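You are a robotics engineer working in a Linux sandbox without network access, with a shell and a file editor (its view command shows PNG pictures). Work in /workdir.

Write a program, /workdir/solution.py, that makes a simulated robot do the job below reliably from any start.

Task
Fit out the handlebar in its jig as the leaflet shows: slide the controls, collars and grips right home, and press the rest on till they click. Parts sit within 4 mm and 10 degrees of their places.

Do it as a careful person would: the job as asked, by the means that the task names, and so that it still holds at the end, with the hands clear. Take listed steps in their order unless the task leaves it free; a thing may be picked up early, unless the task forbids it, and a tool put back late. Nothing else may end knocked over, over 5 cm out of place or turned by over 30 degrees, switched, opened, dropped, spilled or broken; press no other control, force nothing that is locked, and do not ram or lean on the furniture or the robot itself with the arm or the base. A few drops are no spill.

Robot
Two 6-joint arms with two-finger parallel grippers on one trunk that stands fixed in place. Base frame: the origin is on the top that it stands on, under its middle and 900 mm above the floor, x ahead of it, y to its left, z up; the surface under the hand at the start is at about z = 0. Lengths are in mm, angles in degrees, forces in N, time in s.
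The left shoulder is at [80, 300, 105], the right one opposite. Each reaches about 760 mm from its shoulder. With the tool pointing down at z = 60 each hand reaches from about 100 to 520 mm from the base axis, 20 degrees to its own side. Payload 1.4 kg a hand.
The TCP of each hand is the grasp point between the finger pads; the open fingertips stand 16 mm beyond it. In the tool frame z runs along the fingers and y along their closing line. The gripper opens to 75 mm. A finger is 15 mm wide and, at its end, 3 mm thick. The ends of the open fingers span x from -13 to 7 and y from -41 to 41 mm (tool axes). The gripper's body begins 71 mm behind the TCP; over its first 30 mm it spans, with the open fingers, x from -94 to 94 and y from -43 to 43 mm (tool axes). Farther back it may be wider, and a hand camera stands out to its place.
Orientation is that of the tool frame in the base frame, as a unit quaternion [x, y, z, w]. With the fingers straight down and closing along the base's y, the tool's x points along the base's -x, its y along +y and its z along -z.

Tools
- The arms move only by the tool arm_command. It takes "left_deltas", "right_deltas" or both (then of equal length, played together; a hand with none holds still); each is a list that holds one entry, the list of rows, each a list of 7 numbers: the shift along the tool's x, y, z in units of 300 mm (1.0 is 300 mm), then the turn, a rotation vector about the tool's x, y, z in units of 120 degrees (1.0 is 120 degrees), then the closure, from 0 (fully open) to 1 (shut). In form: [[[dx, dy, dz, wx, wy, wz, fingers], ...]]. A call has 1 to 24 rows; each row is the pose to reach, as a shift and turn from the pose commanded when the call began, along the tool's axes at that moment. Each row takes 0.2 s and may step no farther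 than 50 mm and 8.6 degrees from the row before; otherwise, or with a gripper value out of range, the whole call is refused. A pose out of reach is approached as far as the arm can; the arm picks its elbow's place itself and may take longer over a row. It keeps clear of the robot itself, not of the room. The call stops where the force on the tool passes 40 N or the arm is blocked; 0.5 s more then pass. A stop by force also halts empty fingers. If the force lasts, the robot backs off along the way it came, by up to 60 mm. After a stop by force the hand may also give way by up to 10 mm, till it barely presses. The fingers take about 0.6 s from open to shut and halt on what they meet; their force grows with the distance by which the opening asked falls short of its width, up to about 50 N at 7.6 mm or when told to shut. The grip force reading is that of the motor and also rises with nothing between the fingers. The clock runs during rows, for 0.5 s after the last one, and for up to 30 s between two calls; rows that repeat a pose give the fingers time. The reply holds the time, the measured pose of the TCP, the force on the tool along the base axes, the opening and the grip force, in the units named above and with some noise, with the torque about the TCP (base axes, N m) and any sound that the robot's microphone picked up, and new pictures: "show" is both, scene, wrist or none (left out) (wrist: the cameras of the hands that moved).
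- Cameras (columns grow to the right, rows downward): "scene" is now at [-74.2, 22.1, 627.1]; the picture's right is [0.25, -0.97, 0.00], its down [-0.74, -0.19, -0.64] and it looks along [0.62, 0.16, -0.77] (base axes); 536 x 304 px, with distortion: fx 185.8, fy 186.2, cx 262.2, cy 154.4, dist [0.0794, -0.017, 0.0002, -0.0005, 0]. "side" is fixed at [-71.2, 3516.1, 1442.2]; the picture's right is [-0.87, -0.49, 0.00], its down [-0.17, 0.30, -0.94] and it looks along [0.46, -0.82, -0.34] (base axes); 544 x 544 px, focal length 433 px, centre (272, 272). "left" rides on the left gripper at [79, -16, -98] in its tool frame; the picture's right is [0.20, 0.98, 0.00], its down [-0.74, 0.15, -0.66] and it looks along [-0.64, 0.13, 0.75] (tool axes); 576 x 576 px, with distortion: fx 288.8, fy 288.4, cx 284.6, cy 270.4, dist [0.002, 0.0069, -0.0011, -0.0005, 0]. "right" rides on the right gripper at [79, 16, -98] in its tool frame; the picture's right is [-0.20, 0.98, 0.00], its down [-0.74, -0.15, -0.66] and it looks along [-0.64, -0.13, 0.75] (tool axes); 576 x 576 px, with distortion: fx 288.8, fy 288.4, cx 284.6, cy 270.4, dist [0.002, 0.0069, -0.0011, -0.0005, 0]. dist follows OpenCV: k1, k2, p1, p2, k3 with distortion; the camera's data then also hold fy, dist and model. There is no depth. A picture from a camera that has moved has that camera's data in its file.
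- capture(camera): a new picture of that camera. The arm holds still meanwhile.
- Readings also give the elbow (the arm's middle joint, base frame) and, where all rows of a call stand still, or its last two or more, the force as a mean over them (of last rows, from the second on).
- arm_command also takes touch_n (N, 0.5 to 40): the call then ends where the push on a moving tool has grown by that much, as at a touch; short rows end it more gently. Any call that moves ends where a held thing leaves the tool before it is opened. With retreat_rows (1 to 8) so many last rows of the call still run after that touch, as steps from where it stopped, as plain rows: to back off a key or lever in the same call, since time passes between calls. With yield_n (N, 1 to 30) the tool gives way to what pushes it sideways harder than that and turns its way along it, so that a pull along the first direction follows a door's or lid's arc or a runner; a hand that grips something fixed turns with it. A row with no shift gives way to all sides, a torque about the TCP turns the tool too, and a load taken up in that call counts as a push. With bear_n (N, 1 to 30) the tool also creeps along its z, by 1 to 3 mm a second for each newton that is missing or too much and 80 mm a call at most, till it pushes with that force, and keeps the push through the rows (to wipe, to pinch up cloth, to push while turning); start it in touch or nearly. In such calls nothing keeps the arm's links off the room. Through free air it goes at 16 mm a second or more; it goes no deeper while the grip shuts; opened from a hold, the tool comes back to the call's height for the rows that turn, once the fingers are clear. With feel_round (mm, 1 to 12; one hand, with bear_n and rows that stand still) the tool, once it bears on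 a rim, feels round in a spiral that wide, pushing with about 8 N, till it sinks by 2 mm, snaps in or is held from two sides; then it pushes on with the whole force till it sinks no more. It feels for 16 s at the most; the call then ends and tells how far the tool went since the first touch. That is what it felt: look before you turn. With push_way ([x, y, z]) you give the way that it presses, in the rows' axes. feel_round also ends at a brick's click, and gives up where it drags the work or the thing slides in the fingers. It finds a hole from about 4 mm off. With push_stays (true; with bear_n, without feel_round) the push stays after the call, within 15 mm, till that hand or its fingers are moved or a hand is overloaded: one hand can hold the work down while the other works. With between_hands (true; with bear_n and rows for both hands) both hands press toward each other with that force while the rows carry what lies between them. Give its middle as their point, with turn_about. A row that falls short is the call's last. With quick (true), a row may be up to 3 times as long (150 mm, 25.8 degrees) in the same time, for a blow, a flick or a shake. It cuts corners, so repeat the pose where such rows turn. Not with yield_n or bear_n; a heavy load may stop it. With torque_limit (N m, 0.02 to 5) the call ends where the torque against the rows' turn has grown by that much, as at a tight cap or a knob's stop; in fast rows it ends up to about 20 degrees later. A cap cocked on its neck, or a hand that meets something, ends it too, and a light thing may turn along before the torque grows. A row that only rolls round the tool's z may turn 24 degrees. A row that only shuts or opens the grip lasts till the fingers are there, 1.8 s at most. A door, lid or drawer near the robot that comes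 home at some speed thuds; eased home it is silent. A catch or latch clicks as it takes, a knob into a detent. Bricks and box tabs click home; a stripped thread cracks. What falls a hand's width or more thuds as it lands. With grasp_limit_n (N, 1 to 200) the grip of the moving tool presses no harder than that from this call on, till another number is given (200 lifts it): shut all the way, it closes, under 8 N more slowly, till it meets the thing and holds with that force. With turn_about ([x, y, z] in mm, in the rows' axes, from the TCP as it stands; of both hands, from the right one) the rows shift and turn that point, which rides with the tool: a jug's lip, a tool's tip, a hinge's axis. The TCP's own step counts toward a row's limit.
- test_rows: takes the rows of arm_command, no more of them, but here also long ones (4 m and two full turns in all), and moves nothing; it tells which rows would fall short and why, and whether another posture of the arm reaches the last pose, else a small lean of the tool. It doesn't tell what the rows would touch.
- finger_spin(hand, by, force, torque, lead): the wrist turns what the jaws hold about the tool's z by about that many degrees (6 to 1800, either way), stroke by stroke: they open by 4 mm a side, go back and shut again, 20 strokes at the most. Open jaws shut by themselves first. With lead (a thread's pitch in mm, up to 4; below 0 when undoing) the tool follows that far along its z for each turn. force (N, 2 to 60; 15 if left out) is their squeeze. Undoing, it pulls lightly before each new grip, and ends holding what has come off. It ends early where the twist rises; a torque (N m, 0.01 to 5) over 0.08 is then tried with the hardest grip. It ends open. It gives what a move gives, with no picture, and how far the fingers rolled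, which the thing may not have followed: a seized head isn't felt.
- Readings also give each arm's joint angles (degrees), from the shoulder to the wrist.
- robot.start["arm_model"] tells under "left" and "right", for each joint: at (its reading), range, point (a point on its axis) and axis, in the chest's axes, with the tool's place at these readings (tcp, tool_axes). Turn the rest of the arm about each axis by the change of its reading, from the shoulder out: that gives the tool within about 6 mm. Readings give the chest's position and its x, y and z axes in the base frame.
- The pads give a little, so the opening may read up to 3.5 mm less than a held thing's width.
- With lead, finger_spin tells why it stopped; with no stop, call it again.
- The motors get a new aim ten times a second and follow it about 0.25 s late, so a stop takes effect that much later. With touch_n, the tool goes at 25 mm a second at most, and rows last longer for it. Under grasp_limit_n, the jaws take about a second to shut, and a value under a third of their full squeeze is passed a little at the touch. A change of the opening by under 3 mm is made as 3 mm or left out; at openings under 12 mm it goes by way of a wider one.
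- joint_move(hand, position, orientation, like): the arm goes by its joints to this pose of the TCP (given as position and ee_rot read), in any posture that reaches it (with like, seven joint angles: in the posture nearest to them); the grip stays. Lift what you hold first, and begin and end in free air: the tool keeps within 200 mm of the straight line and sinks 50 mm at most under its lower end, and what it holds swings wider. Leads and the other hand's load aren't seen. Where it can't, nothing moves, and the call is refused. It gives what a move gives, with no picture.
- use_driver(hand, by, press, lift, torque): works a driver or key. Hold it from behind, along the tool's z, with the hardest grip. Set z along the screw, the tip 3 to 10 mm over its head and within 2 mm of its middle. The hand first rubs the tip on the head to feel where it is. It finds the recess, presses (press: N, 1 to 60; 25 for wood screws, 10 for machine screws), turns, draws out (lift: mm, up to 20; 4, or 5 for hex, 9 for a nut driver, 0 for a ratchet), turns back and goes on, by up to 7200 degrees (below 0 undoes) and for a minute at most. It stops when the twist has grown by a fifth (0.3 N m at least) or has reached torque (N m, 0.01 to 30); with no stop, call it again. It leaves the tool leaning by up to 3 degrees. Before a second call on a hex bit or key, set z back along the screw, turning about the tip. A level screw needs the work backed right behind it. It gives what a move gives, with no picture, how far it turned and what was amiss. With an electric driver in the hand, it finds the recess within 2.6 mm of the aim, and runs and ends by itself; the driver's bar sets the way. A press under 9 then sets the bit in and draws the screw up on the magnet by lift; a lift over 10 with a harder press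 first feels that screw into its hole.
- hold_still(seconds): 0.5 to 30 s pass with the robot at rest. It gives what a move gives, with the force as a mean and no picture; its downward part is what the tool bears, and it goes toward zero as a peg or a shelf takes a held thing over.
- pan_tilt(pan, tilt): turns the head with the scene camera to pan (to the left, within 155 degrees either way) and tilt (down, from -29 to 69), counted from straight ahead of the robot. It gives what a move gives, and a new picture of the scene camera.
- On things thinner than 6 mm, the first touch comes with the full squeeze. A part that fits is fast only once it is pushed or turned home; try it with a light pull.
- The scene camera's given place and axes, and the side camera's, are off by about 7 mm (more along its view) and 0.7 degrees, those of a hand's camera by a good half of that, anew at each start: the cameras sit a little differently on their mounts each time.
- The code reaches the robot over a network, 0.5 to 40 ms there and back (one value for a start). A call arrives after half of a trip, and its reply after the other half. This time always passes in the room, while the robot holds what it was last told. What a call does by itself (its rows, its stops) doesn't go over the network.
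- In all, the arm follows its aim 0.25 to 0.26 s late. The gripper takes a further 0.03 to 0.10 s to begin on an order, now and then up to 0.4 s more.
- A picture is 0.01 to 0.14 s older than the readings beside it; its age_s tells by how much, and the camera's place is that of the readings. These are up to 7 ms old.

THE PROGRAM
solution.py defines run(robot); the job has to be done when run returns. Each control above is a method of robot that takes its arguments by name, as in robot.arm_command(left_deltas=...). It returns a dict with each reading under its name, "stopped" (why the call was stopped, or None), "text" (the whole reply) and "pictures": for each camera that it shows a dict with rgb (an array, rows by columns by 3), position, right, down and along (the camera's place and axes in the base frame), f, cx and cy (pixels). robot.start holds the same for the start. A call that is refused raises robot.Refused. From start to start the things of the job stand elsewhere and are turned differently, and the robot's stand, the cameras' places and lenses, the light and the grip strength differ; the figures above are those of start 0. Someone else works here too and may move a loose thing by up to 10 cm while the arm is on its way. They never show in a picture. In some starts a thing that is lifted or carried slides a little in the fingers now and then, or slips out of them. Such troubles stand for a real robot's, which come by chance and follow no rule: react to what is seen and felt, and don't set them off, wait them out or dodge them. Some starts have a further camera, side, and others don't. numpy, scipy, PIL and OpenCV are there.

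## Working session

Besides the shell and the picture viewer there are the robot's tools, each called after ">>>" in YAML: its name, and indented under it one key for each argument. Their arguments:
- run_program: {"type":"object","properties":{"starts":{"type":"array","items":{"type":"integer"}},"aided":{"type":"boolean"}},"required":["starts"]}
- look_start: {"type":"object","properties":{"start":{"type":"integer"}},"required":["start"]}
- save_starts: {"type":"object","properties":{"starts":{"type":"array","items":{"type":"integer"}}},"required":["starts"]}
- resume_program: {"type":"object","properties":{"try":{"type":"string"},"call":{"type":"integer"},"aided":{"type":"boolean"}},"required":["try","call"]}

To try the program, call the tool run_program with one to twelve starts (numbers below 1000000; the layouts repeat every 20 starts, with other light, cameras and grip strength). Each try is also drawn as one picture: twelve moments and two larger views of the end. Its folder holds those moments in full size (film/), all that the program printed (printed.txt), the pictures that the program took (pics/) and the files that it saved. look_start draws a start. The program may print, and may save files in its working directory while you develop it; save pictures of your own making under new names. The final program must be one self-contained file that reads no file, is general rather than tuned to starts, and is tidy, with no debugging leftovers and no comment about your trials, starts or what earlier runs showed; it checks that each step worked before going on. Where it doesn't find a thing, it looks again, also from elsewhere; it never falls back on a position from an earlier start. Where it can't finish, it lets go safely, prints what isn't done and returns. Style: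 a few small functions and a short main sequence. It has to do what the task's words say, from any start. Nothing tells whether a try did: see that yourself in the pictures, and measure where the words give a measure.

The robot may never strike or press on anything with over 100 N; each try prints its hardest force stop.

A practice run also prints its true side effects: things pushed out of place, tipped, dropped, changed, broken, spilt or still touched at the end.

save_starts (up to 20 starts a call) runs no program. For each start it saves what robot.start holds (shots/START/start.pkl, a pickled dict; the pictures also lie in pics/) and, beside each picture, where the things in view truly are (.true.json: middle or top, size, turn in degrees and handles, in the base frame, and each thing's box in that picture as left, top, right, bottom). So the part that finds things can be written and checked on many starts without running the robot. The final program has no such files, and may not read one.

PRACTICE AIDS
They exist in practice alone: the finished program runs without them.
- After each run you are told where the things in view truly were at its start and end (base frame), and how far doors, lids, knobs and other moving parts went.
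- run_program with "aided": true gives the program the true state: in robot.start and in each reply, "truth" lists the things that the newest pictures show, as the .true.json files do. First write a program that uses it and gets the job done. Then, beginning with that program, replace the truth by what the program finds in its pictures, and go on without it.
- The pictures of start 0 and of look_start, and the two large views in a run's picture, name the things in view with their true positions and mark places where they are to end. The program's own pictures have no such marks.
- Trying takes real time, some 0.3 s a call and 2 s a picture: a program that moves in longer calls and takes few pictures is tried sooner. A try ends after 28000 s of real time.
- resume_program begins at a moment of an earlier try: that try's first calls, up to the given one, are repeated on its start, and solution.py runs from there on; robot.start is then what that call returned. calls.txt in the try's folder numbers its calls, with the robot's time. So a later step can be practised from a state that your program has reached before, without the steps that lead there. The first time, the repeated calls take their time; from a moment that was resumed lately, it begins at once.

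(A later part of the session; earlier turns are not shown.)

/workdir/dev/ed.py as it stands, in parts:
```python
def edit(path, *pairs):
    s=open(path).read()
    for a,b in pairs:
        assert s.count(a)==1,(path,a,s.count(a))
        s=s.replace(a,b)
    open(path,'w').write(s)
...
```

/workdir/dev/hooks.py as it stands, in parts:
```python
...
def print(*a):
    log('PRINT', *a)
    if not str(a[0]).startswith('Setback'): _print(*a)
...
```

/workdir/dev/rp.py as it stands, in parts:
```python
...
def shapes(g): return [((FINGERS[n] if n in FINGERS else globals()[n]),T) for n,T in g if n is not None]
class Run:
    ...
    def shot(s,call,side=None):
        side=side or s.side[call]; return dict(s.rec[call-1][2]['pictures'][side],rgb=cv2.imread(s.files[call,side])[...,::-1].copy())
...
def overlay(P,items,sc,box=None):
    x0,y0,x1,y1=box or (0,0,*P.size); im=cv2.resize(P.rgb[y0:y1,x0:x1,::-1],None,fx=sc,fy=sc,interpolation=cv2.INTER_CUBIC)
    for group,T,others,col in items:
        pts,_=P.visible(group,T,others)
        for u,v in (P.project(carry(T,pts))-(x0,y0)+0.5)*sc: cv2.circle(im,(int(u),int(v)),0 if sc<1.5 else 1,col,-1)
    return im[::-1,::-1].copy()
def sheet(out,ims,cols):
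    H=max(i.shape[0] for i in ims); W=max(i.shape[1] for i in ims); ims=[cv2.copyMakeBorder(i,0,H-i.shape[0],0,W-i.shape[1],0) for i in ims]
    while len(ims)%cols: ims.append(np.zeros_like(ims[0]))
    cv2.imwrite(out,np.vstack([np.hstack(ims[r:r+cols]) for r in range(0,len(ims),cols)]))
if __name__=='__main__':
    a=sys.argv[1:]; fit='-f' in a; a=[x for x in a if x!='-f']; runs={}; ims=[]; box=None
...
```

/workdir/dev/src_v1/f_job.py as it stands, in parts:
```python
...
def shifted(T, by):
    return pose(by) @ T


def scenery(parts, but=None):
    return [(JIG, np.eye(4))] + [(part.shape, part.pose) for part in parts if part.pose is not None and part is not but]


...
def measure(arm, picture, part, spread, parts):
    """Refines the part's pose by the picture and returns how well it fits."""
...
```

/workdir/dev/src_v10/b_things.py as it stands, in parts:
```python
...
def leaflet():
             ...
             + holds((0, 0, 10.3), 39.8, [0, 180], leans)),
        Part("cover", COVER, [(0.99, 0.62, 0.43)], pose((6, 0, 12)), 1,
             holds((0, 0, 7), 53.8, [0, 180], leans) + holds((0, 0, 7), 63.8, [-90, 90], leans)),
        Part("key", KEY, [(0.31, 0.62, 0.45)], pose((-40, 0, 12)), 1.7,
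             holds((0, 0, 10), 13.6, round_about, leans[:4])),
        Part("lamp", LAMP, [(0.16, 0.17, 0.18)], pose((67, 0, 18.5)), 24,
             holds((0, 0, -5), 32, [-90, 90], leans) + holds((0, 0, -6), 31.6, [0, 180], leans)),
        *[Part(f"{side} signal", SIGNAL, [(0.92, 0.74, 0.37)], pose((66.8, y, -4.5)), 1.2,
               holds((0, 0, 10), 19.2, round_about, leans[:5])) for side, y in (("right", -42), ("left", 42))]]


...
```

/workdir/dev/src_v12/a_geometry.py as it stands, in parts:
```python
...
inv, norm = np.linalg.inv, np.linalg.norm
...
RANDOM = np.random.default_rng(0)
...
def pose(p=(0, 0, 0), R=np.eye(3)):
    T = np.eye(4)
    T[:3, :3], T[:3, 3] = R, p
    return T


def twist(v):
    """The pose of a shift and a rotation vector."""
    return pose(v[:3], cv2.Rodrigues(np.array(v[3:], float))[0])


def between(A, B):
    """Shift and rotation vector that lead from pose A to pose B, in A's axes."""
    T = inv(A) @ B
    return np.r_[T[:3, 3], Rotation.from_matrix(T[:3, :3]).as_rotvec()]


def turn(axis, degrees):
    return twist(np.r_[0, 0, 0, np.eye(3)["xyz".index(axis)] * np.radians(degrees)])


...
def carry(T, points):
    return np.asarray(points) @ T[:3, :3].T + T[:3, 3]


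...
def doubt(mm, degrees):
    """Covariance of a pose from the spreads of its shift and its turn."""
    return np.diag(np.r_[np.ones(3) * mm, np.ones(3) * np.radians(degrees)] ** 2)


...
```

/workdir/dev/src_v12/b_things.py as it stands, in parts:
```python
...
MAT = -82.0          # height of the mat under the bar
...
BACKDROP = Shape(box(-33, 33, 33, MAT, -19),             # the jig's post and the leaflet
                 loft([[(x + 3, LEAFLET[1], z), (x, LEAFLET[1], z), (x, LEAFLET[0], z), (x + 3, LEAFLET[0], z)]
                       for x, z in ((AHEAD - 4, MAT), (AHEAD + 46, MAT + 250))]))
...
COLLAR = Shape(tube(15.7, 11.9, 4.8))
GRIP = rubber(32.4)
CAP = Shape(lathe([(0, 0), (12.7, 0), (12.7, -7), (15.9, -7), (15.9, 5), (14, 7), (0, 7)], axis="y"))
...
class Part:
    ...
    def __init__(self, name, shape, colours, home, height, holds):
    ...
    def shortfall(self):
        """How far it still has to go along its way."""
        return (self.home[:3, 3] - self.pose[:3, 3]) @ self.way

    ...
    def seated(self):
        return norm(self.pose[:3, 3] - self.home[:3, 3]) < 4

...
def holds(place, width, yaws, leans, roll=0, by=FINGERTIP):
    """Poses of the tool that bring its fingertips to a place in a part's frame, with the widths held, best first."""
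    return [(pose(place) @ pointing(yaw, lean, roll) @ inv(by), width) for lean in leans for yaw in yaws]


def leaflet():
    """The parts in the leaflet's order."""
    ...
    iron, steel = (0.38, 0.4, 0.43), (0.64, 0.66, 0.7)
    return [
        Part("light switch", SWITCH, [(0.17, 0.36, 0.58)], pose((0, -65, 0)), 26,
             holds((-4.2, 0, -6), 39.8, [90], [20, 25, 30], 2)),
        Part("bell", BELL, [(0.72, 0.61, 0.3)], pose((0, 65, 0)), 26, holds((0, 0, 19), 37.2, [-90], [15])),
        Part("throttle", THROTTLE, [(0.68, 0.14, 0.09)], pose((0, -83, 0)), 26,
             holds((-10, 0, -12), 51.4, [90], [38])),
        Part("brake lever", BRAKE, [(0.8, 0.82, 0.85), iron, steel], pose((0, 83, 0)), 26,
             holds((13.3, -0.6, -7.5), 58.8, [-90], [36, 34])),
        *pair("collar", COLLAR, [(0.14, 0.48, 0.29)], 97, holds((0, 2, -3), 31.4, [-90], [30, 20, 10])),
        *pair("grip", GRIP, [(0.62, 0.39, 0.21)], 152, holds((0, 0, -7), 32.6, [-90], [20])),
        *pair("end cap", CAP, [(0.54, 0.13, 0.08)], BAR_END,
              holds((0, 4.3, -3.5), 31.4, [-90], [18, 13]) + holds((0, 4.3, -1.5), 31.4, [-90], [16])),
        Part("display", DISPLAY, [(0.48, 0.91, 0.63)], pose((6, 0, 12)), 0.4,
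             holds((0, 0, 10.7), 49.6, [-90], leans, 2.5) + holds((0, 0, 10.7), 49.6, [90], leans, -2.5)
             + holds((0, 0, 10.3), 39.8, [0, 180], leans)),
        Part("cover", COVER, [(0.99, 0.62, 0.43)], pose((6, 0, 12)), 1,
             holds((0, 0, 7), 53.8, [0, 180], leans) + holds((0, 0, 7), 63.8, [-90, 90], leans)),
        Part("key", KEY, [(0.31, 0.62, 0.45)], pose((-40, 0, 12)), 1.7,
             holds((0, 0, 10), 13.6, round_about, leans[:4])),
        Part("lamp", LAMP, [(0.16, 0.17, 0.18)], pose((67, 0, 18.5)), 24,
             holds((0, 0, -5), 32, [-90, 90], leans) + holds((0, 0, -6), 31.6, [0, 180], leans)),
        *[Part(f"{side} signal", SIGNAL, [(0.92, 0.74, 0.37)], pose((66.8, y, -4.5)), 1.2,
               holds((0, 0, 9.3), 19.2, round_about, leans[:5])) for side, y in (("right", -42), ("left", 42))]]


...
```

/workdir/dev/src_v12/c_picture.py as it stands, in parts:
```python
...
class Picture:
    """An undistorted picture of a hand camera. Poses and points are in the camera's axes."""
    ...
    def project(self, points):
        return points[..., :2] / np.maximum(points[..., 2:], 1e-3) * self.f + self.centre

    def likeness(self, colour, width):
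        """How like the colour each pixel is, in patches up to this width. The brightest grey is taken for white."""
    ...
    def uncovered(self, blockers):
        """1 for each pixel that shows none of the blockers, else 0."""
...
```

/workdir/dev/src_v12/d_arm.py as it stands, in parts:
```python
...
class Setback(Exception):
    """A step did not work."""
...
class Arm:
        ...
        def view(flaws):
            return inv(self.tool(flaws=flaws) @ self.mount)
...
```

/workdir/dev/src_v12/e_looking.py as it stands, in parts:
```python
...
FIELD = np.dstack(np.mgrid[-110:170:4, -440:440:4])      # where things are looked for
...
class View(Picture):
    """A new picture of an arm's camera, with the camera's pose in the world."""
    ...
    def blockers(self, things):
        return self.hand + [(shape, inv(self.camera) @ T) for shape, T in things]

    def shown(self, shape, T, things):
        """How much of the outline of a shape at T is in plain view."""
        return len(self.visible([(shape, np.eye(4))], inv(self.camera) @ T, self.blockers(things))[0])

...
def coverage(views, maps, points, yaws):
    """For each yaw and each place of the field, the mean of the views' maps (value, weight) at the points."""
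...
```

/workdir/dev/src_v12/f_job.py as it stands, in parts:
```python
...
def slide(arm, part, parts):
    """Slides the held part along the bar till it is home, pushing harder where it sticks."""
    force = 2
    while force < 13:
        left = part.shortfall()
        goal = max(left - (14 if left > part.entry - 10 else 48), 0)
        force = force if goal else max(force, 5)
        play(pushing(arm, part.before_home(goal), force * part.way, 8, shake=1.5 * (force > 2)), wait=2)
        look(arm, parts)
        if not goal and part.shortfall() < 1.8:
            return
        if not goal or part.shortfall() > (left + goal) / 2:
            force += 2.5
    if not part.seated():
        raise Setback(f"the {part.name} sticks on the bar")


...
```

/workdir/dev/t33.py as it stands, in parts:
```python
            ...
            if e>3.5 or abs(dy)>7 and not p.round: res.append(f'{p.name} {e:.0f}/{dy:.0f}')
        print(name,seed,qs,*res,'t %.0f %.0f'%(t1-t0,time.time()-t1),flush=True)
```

View /tmp/a.png

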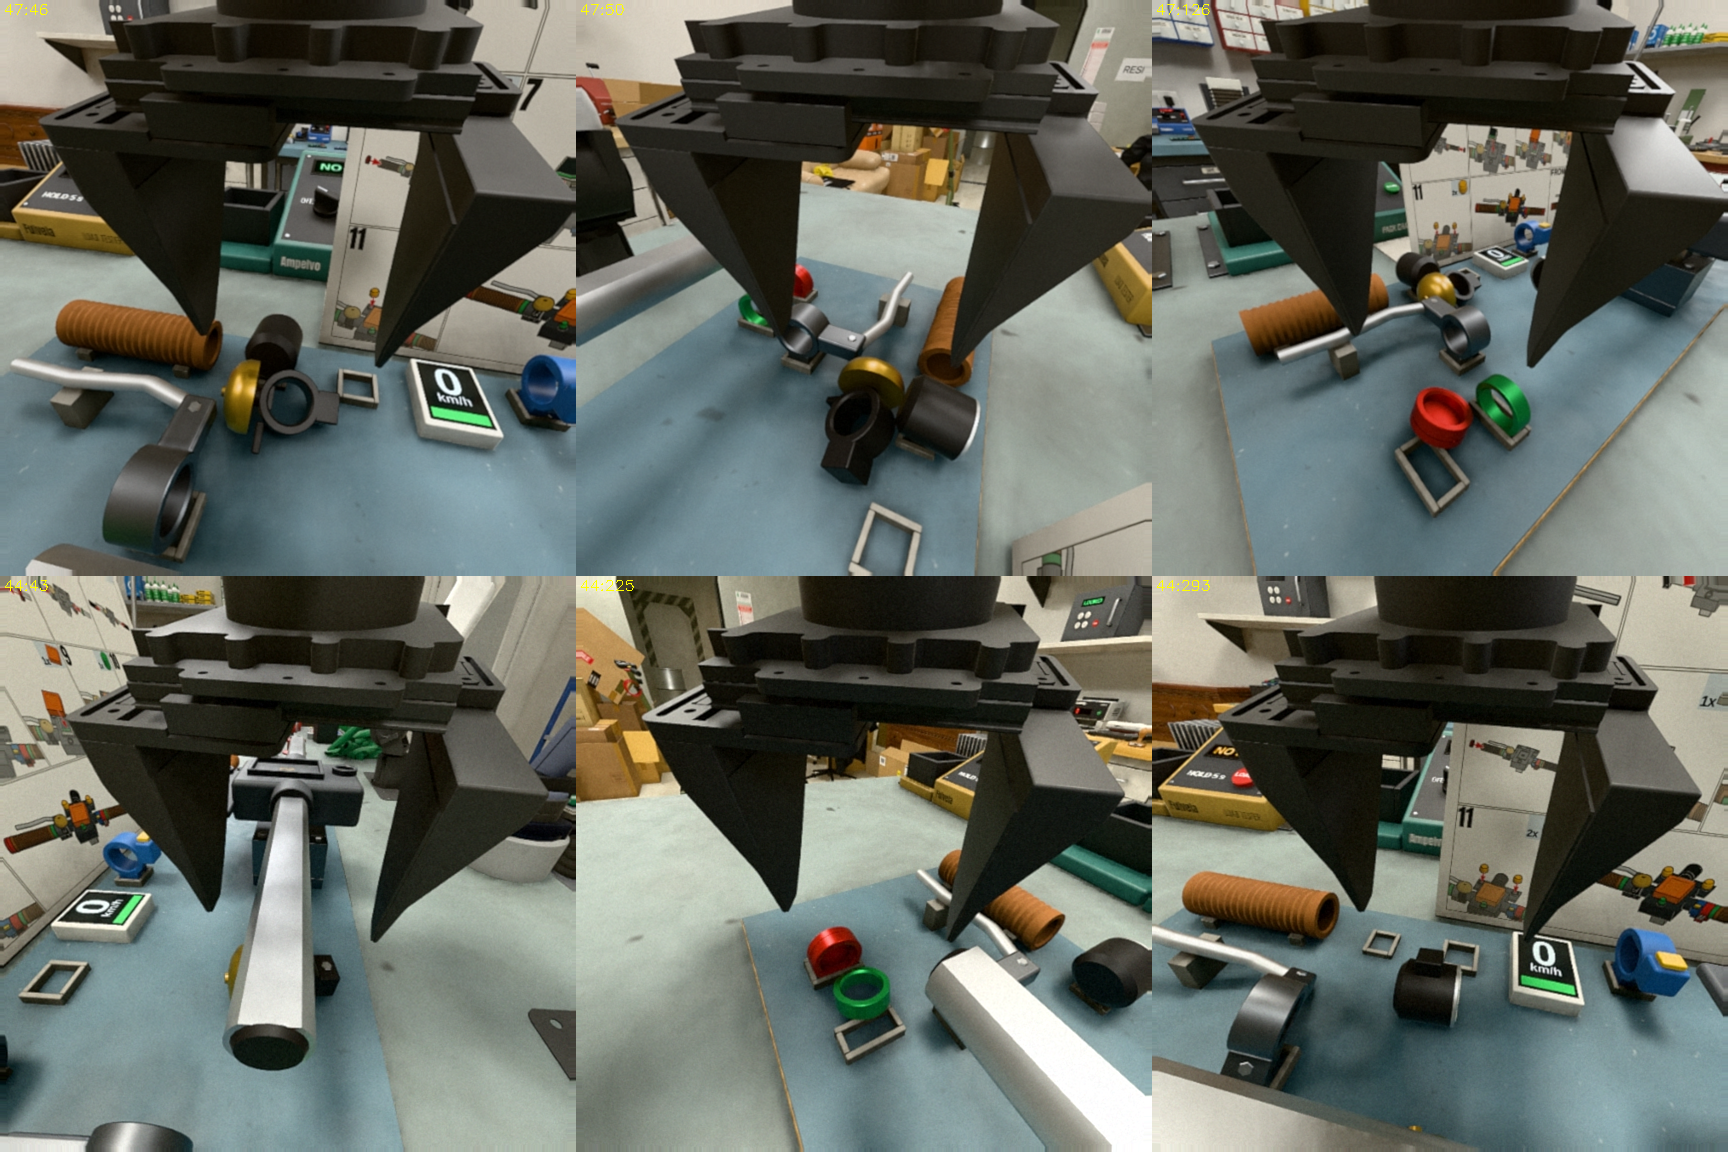

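```bash
cd /workdir; export OMP_NUM_THREADS=1 OPENBLAS_NUM_THREADS=1; cat > /tmp/e1.py <<'E'
exec(open('/workdir/dev/ed.py').read())
edit('src/b_things.py',
 ("holds((0, 4.3, -3.5), 31.4", "holds((0, 4.3, -2.7), 31.4"),
 ("holds((0, 0, 9.3), 19.2", "holds((0, 0, 10), 19.2"),
 ("holds((13.3, -0.6, -7.5), 58.8", "holds((13.3, 1.2, -7.5), 58.8"))
edit('src/f_job.py',
 ("""        if not goal and part.shortfall() < 1.8:
            return
""", """        if not goal and part.shortfall() < force / 2.8:
            return
"""),
 ("""    if not part.seated():
        raise Setback(f"the {part.name} sticks on the bar")
""", """    raise Setback(f"the {part.name} sticks on the bar")
"""))
E
python /tmp/e1.py; ./mk.sh full; cat > dev/t110.py <<'E'
# offline finder for fallen parts on the circle views of the drop runs
import sys,time,pickle; args=sys.argv[1:]; sys.argv=['x']; exec(open('/workdir/dev/rp.py').read().split("if __name__")[0])
def cases():
    for n in range(143,148):
        R=Run(f'037_start{n}')
        for d in pickle.load(open(R.dir+'/drops.pkl','rb')):
            if d['views'] and d['truth']: yield n,R,d
def load(R,d):
    parts=leaflet(); views=[]
    for p in parts: p.pose,p.found_at=d['known'][p.name],d['found'][p.name]
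    for call,cam,hand in d['views']:
        v=View.__new__(View); Picture.__init__(v,R.shot(call,d['side'])); v.camera=cam; v.hand=shapes(hand); views.append(v)
    return parts,next(p for p in parts if p.name==d['name']),views
def tilt(part,T):
    if part.shape in (COLLAR,CAP,GRIP): return np.degrees(np.arccos(T[2,1]))
    return np.degrees(np.arccos(T[2,2]))
def mid(part,T): s=part.shape.skin; return carry(T,(s.min(0)+s.max(0))/2)
def crop(v,part,T,things,half=60):
    c=v.project(carry(inv(v.camera),mid(part,T))); x,y=np.clip(c,half,576-half).astype(int)
    return overlay(v,[([(part.shape,np.eye(4))],inv(v.camera)@T,v.blockers(things),(255,0,255))],1.4,(x-half,y-half,x+half,y+half))
E
cat > dev/t111.py <<'E'
exec(open('/workdir/dev/t110.py').read())
def spot2(views, colours, width, lyings, yaws, things, count):
    masks = [view.uncovered(view.blockers(things)) for view in views]
    maps = [[np.dstack([view.likeness(colour, width) * mask, mask]) for view, mask in zip(views, masks)] for _, colour in colours]
    apart, found = abs((yaws[:, None] - yaws + 180) % 360 - 180), []
    for lying in lyings:
        score = np.prod([coverage(views, m, carry(lying, points), yaws) for m, (points, _) in zip(maps, colours)], 0) ** (1 / len(colours))
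        for _ in range(count):
            k, i, j = np.unravel_index(score.argmax(), score.shape)
            found.append((score[k, i, j], pose((*FIELD[i, j], 0)) @ turn("z", yaws[k]) @ lying))
            score[apart[k] <= 15, max(i - 4, 0):i + 5, max(j - 4, 0):j + 5] = 0
    return sorted(found, key=lambda f: -f[0])
def tumbles(part, n=60):
    out = []
    for k in range(n):
        T = turn("x", np.degrees(np.arccos(1 - 2 * k / (n - 1)))) @ turn("z", 137.5 * k)
        P = carry(T, part.shape.skin)
        out.append(shifted(T, (0, 0, MAT + 2 - P[:, 2].min())))
    return out
def judged(part, T, views, things, mm, degrees):
    fits = [view.measure(part.shape, T, doubt(mm, degrees), things) for view in views]
    w = np.array([q ** 4 + 1e-6 for _, q in fits])
    T = T @ twist(np.average([between(T, F) for F, _ in fits], 0, w))
    return np.mean([(q - 0.4) * view.shown(part.shape, F, things) for view, (F, q) in zip(views, fits)]), T, [int(100 * q) for _, q in fits]
def fallen(part, views, parts):
    things = scenery(parts, part) + [(BACKDROP, np.eye(4))] * int(part.grey)
    colours = [(skin[RANDOM.choice(len(skin), 24)], colour) for skin, colour in zip(part.shape.skins, part.colours)]
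    width = 2 * max(int(np.ptp(part.shape.skins[0], axis=0).min()), 8) + 5
    t0 = time.time()
    c = spot2(views, colours, max(width, 61), tumbles(part), np.arange(0, 360, 30), things, 12)[:400]; t1 = time.time()
    best = sorted(views, key=lambda view: -view.shown(part.shape, c[0][1], things))[:3]
    c = [(s, T, None) for s, T in c]
    for keep, n, mm, deg in ((400, 1, 4, 12), (60, 3, 3, 8), (15, 3, 2, 4), (5, 3, 1.5, 2)):
        c = sorted((judged(part, T, best[:n], things, mm, deg) for _, T, _ in c[:keep]), key=lambda f: -f[0])
    return c, best, things, t1 - t0, time.time() - t1
if __name__ == '__main__':
    ims = []
    for i, (n, R, d) in enumerate(cases()):
        if i % int(args[1]) != int(args[0]): continue
        if d['name'] in ('key', 'display') and n > 143: continue
        parts, part, views = load(R, d); c, best, things, ta, tb = fallen(part, views, parts); tr = d['truth'][0]; m, T, q = c[0]
        print(n, d['name'], len(views), 'err', np.array(tr['centre']) - [250, 70, 94] - mid(part, T), 'tilt %.0f/%d' % (tilt(part, T), tr['tilt']), 'm %.0f' % m, q, [(int(m), int(tilt(part, T))) for m, T, _ in c[1:]], 't %.0f %.0f' % (ta, tb), flush=True)
        im = crop(best[0], part, T, things); cv2.putText(im, f'{n} {d["name"][:9]}', (3, 12), 0, 0.4, (0, 255, 255), 1); ims.append(im)
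        sheet(f'/tmp/f{args[0]}.png', list(ims), 7)
E
(timeout 560 python dev/t111.py 0 2 > /tmp/o0 2>&1 &  timeout 560 python dev/t111.py 1 2 > /tmp/o1 2>&1; wait); cat /tmp/o0 /tmp/o1 | cut -c1-170
```

```text
143 bell 1 err [-4.1  0.1  0.3] tilt 11/14 m 55 [69] [(53, 11), (48, 14), (40, 14), (39, 15)] t 2 22
143 key 4 err [-1.   0.4  2.2] tilt 177/0 m 19 [89, 86, 100] [(18, 177), (18, 177), (17, 177), (17, 177)] t 8 17
143 right signal 1 err [ 3.5  3.  -3.2] tilt 7/0 m 21 [97] [(20, 7), (20, 8), (20, 4), (17, 6)] t 2 14
143 left collar 3 err [ 0.8 -0.5 -0.3] tilt 88/90 m 23 [71, 74, 72] [(22, 88), (22, 91), (21, 91), (18, 92)] t 5 24
143 brake lever 5 err [ -6.6 200.6   5.6] tilt 11/35 m 2 [0, 0, 45] [(1, 22), (0, 16), (0, 120), (-3, 47)] t 28 34
144 right collar 4 err [-0.1  0.1  0.4] tilt 90/90 m 35 [80, 76, 66] [(33, 89), (32, 90), (32, 89), (31, 90)] t 7 31
144 left end cap 4 err [-2.  -0.6  0.7] tilt 90/90 m 35 [78, 73, 75] [(34, 90), (33, 90), (33, 90), (31, 90)] t 10 29
144 left collar 4 err [-2.6 -0.4 -1. ] tilt 14/165 m 42 [87, 87, 70] [(40, 165), (40, 14), (39, 14), (39, 14)] t 10 26
144 lamp 5 err [ 42.9 -74.1   0.2] tilt 69/165 m 3 [29, 48, 55] [(2, 109), (1, 82), (0, 94), (-4, 52)] t 9 29
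145 left end cap 5 err [0.4 0.3 0.9] tilt 179/180 m 53 [90, 79, 87] [(52, 179), (52, 179), (51, 179), (50, 179)] t 10 30
145 left collar 3 err [ 0.6 -0.7 -1. ] tilt 92/90 m 26 [78, 72, 75] [(24, 92), (24, 91), (24, 88), (24, 88)] t 7 23
146 bell 3 err [-1.2 -0.  -0.2] tilt 1/0 m 53 [73, 74, 75] [(52, 0), (51, 0), (50, 0), (50, 0)] t 6 37
146 right signal 2 err [ 0.8  1.  -0.8] tilt 9/0 m 16 [82, 82] [(15, 8), (15, 9), (15, 13), (15, 5)] t 5 18
146 left collar 3 err [-2.5  0.3  1.2] tilt 22/160 m 31 [82, 69, 85] [(29, 157), (29, 157), (27, 157), (26, 22)] t 7 29
146 brake lever 5 err [-2.3  1.  -0. ] tilt 21/20 m 41 [44, 56, 68] [(3, 53), (3, 7), (-8, 145), (-8, 42)] t 32 38
143 right collar 2 err [ 0.4 -0.5  1. ] tilt 89/90 m 39 [75, 76] [(37, 89), (37, 90), (37, 90), (36, 90)] t 4 25
143 left end cap 5 err [0.3 0.5 1.5] tilt 89/90 m 37 [96, 84, 75] [(36, 89), (36, 89), (36, 89), (35, 89)] t 9 23
143 right end cap 4 err [-0.4 -0.7  1.6] tilt 158/157 m 43 [81, 70, 72] [(42, 158), (40, 158), (39, 158), (39, 158)] t 6 29
143 left signal 3 err [-0.7  2.2  0.6] tilt 69/66 m 21 [94, 100, 95] [(19, 74), (19, 63), (18, 66), (18, 75)] t 7 14
144 bell 1 err [ 1.  -0.1 -1.1] tilt 79/81 m 21 [73] [(18, 87), (16, 82), (14, 81), (11, 81)] t 2 20
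144 right signal 4 err [-0.6  0.3  0.9] tilt 4/0 m 18 [94, 100, 88] [(17, 4), (16, 3), (16, 5), (16, 0)] t 8 17
144 right end cap 2 err [-1.2  1.3  2.1] tilt 151/155 m 35 [82, 55] [(32, 151), (32, 151), (31, 151), (30, 151)] t 5 30
144 brake lever 5 err [ 4.2 -1.7 -1.5] tilt 37/38 m 56 [57, 65, 64] [(53, 35), (14, 142), (-8, 145), (-11, 62)] t 33 35
145 right collar 4 err [0.5 0.5 1.4] tilt 161/160 m 48 [87, 86, 77] [(46, 160), (46, 161), (45, 161), (44, 161)] t 6 30
145 right signal 3 err [-105.   -32.1   -3.1] tilt 11/90 m 10 [95, 89, 100] [(9, 12), (9, 10), (8, 0), (8, 8)] t 5 15
145 right end cap 4 err [-1.2 -2.   3.8] tilt 127/126 m 23 [77, 54, 78] [(22, 126), (21, 126), (21, 126), (20, 155)] t 7 27
145 brake lever 5 err [-0.5  1.1 -0.7] tilt 15/15 m 52 [46, 72, 65] [(-1, 67), (-7, 55), (-14, 50), (-14, 52)] t 30 36
146 right collar 3 err [ 0.5  0.4 -0.6] tilt 90/90 m 37 [78, 77, 72] [(36, 90), (36, 89), (36, 89), (36, 89)] t 6 32
146 left end cap 4 err [-1.5 -1.9  0.5] tilt 150/150 m 42 [81, 68, 79] [(41, 150), (40, 150), (40, 150), (39, 150)] t 9 30
146 right end cap 4 err [ 1.1 -1.1  1.1] tilt 90/90 m 38 [64, 80, 84] [(36, 89), (35, 89), (35, 89), (32, 89)] t 8 30
```

```bash
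cd /workdir; wc -l src/*; ls dev | tail -40
```

```text
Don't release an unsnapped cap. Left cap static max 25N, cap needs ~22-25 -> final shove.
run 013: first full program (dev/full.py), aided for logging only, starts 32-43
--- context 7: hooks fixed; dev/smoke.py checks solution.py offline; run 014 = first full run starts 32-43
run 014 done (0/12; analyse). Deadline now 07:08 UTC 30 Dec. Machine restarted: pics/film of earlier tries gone
  178 src/a_geometry.py
  199 src/b_things.py
  111 src/c_picture.py
  252 src/d_arm.py
  142 src/e_looking.py
  382 src/f_job.py
  100 src/g_main.py
 1364 total
t66.py
t67.py
t68.py
t69.py
t7.py
t70.py
t71.py
t72.py
t73.py
t74.py
t75.py
t76.py
t77.py
t78.py
t79.py
t8.py
t80.py
t81.py
t82.py
t83.py
t84.py
t85.py
t86.py
t87.py
t88.py
t89.py
t9.py
t90.py
t91.py
t92.py
t93.py
t94.py
t95.py
t96.py
t97.py
t98.py
t99.py
tools.py
view.py
vis.py
```

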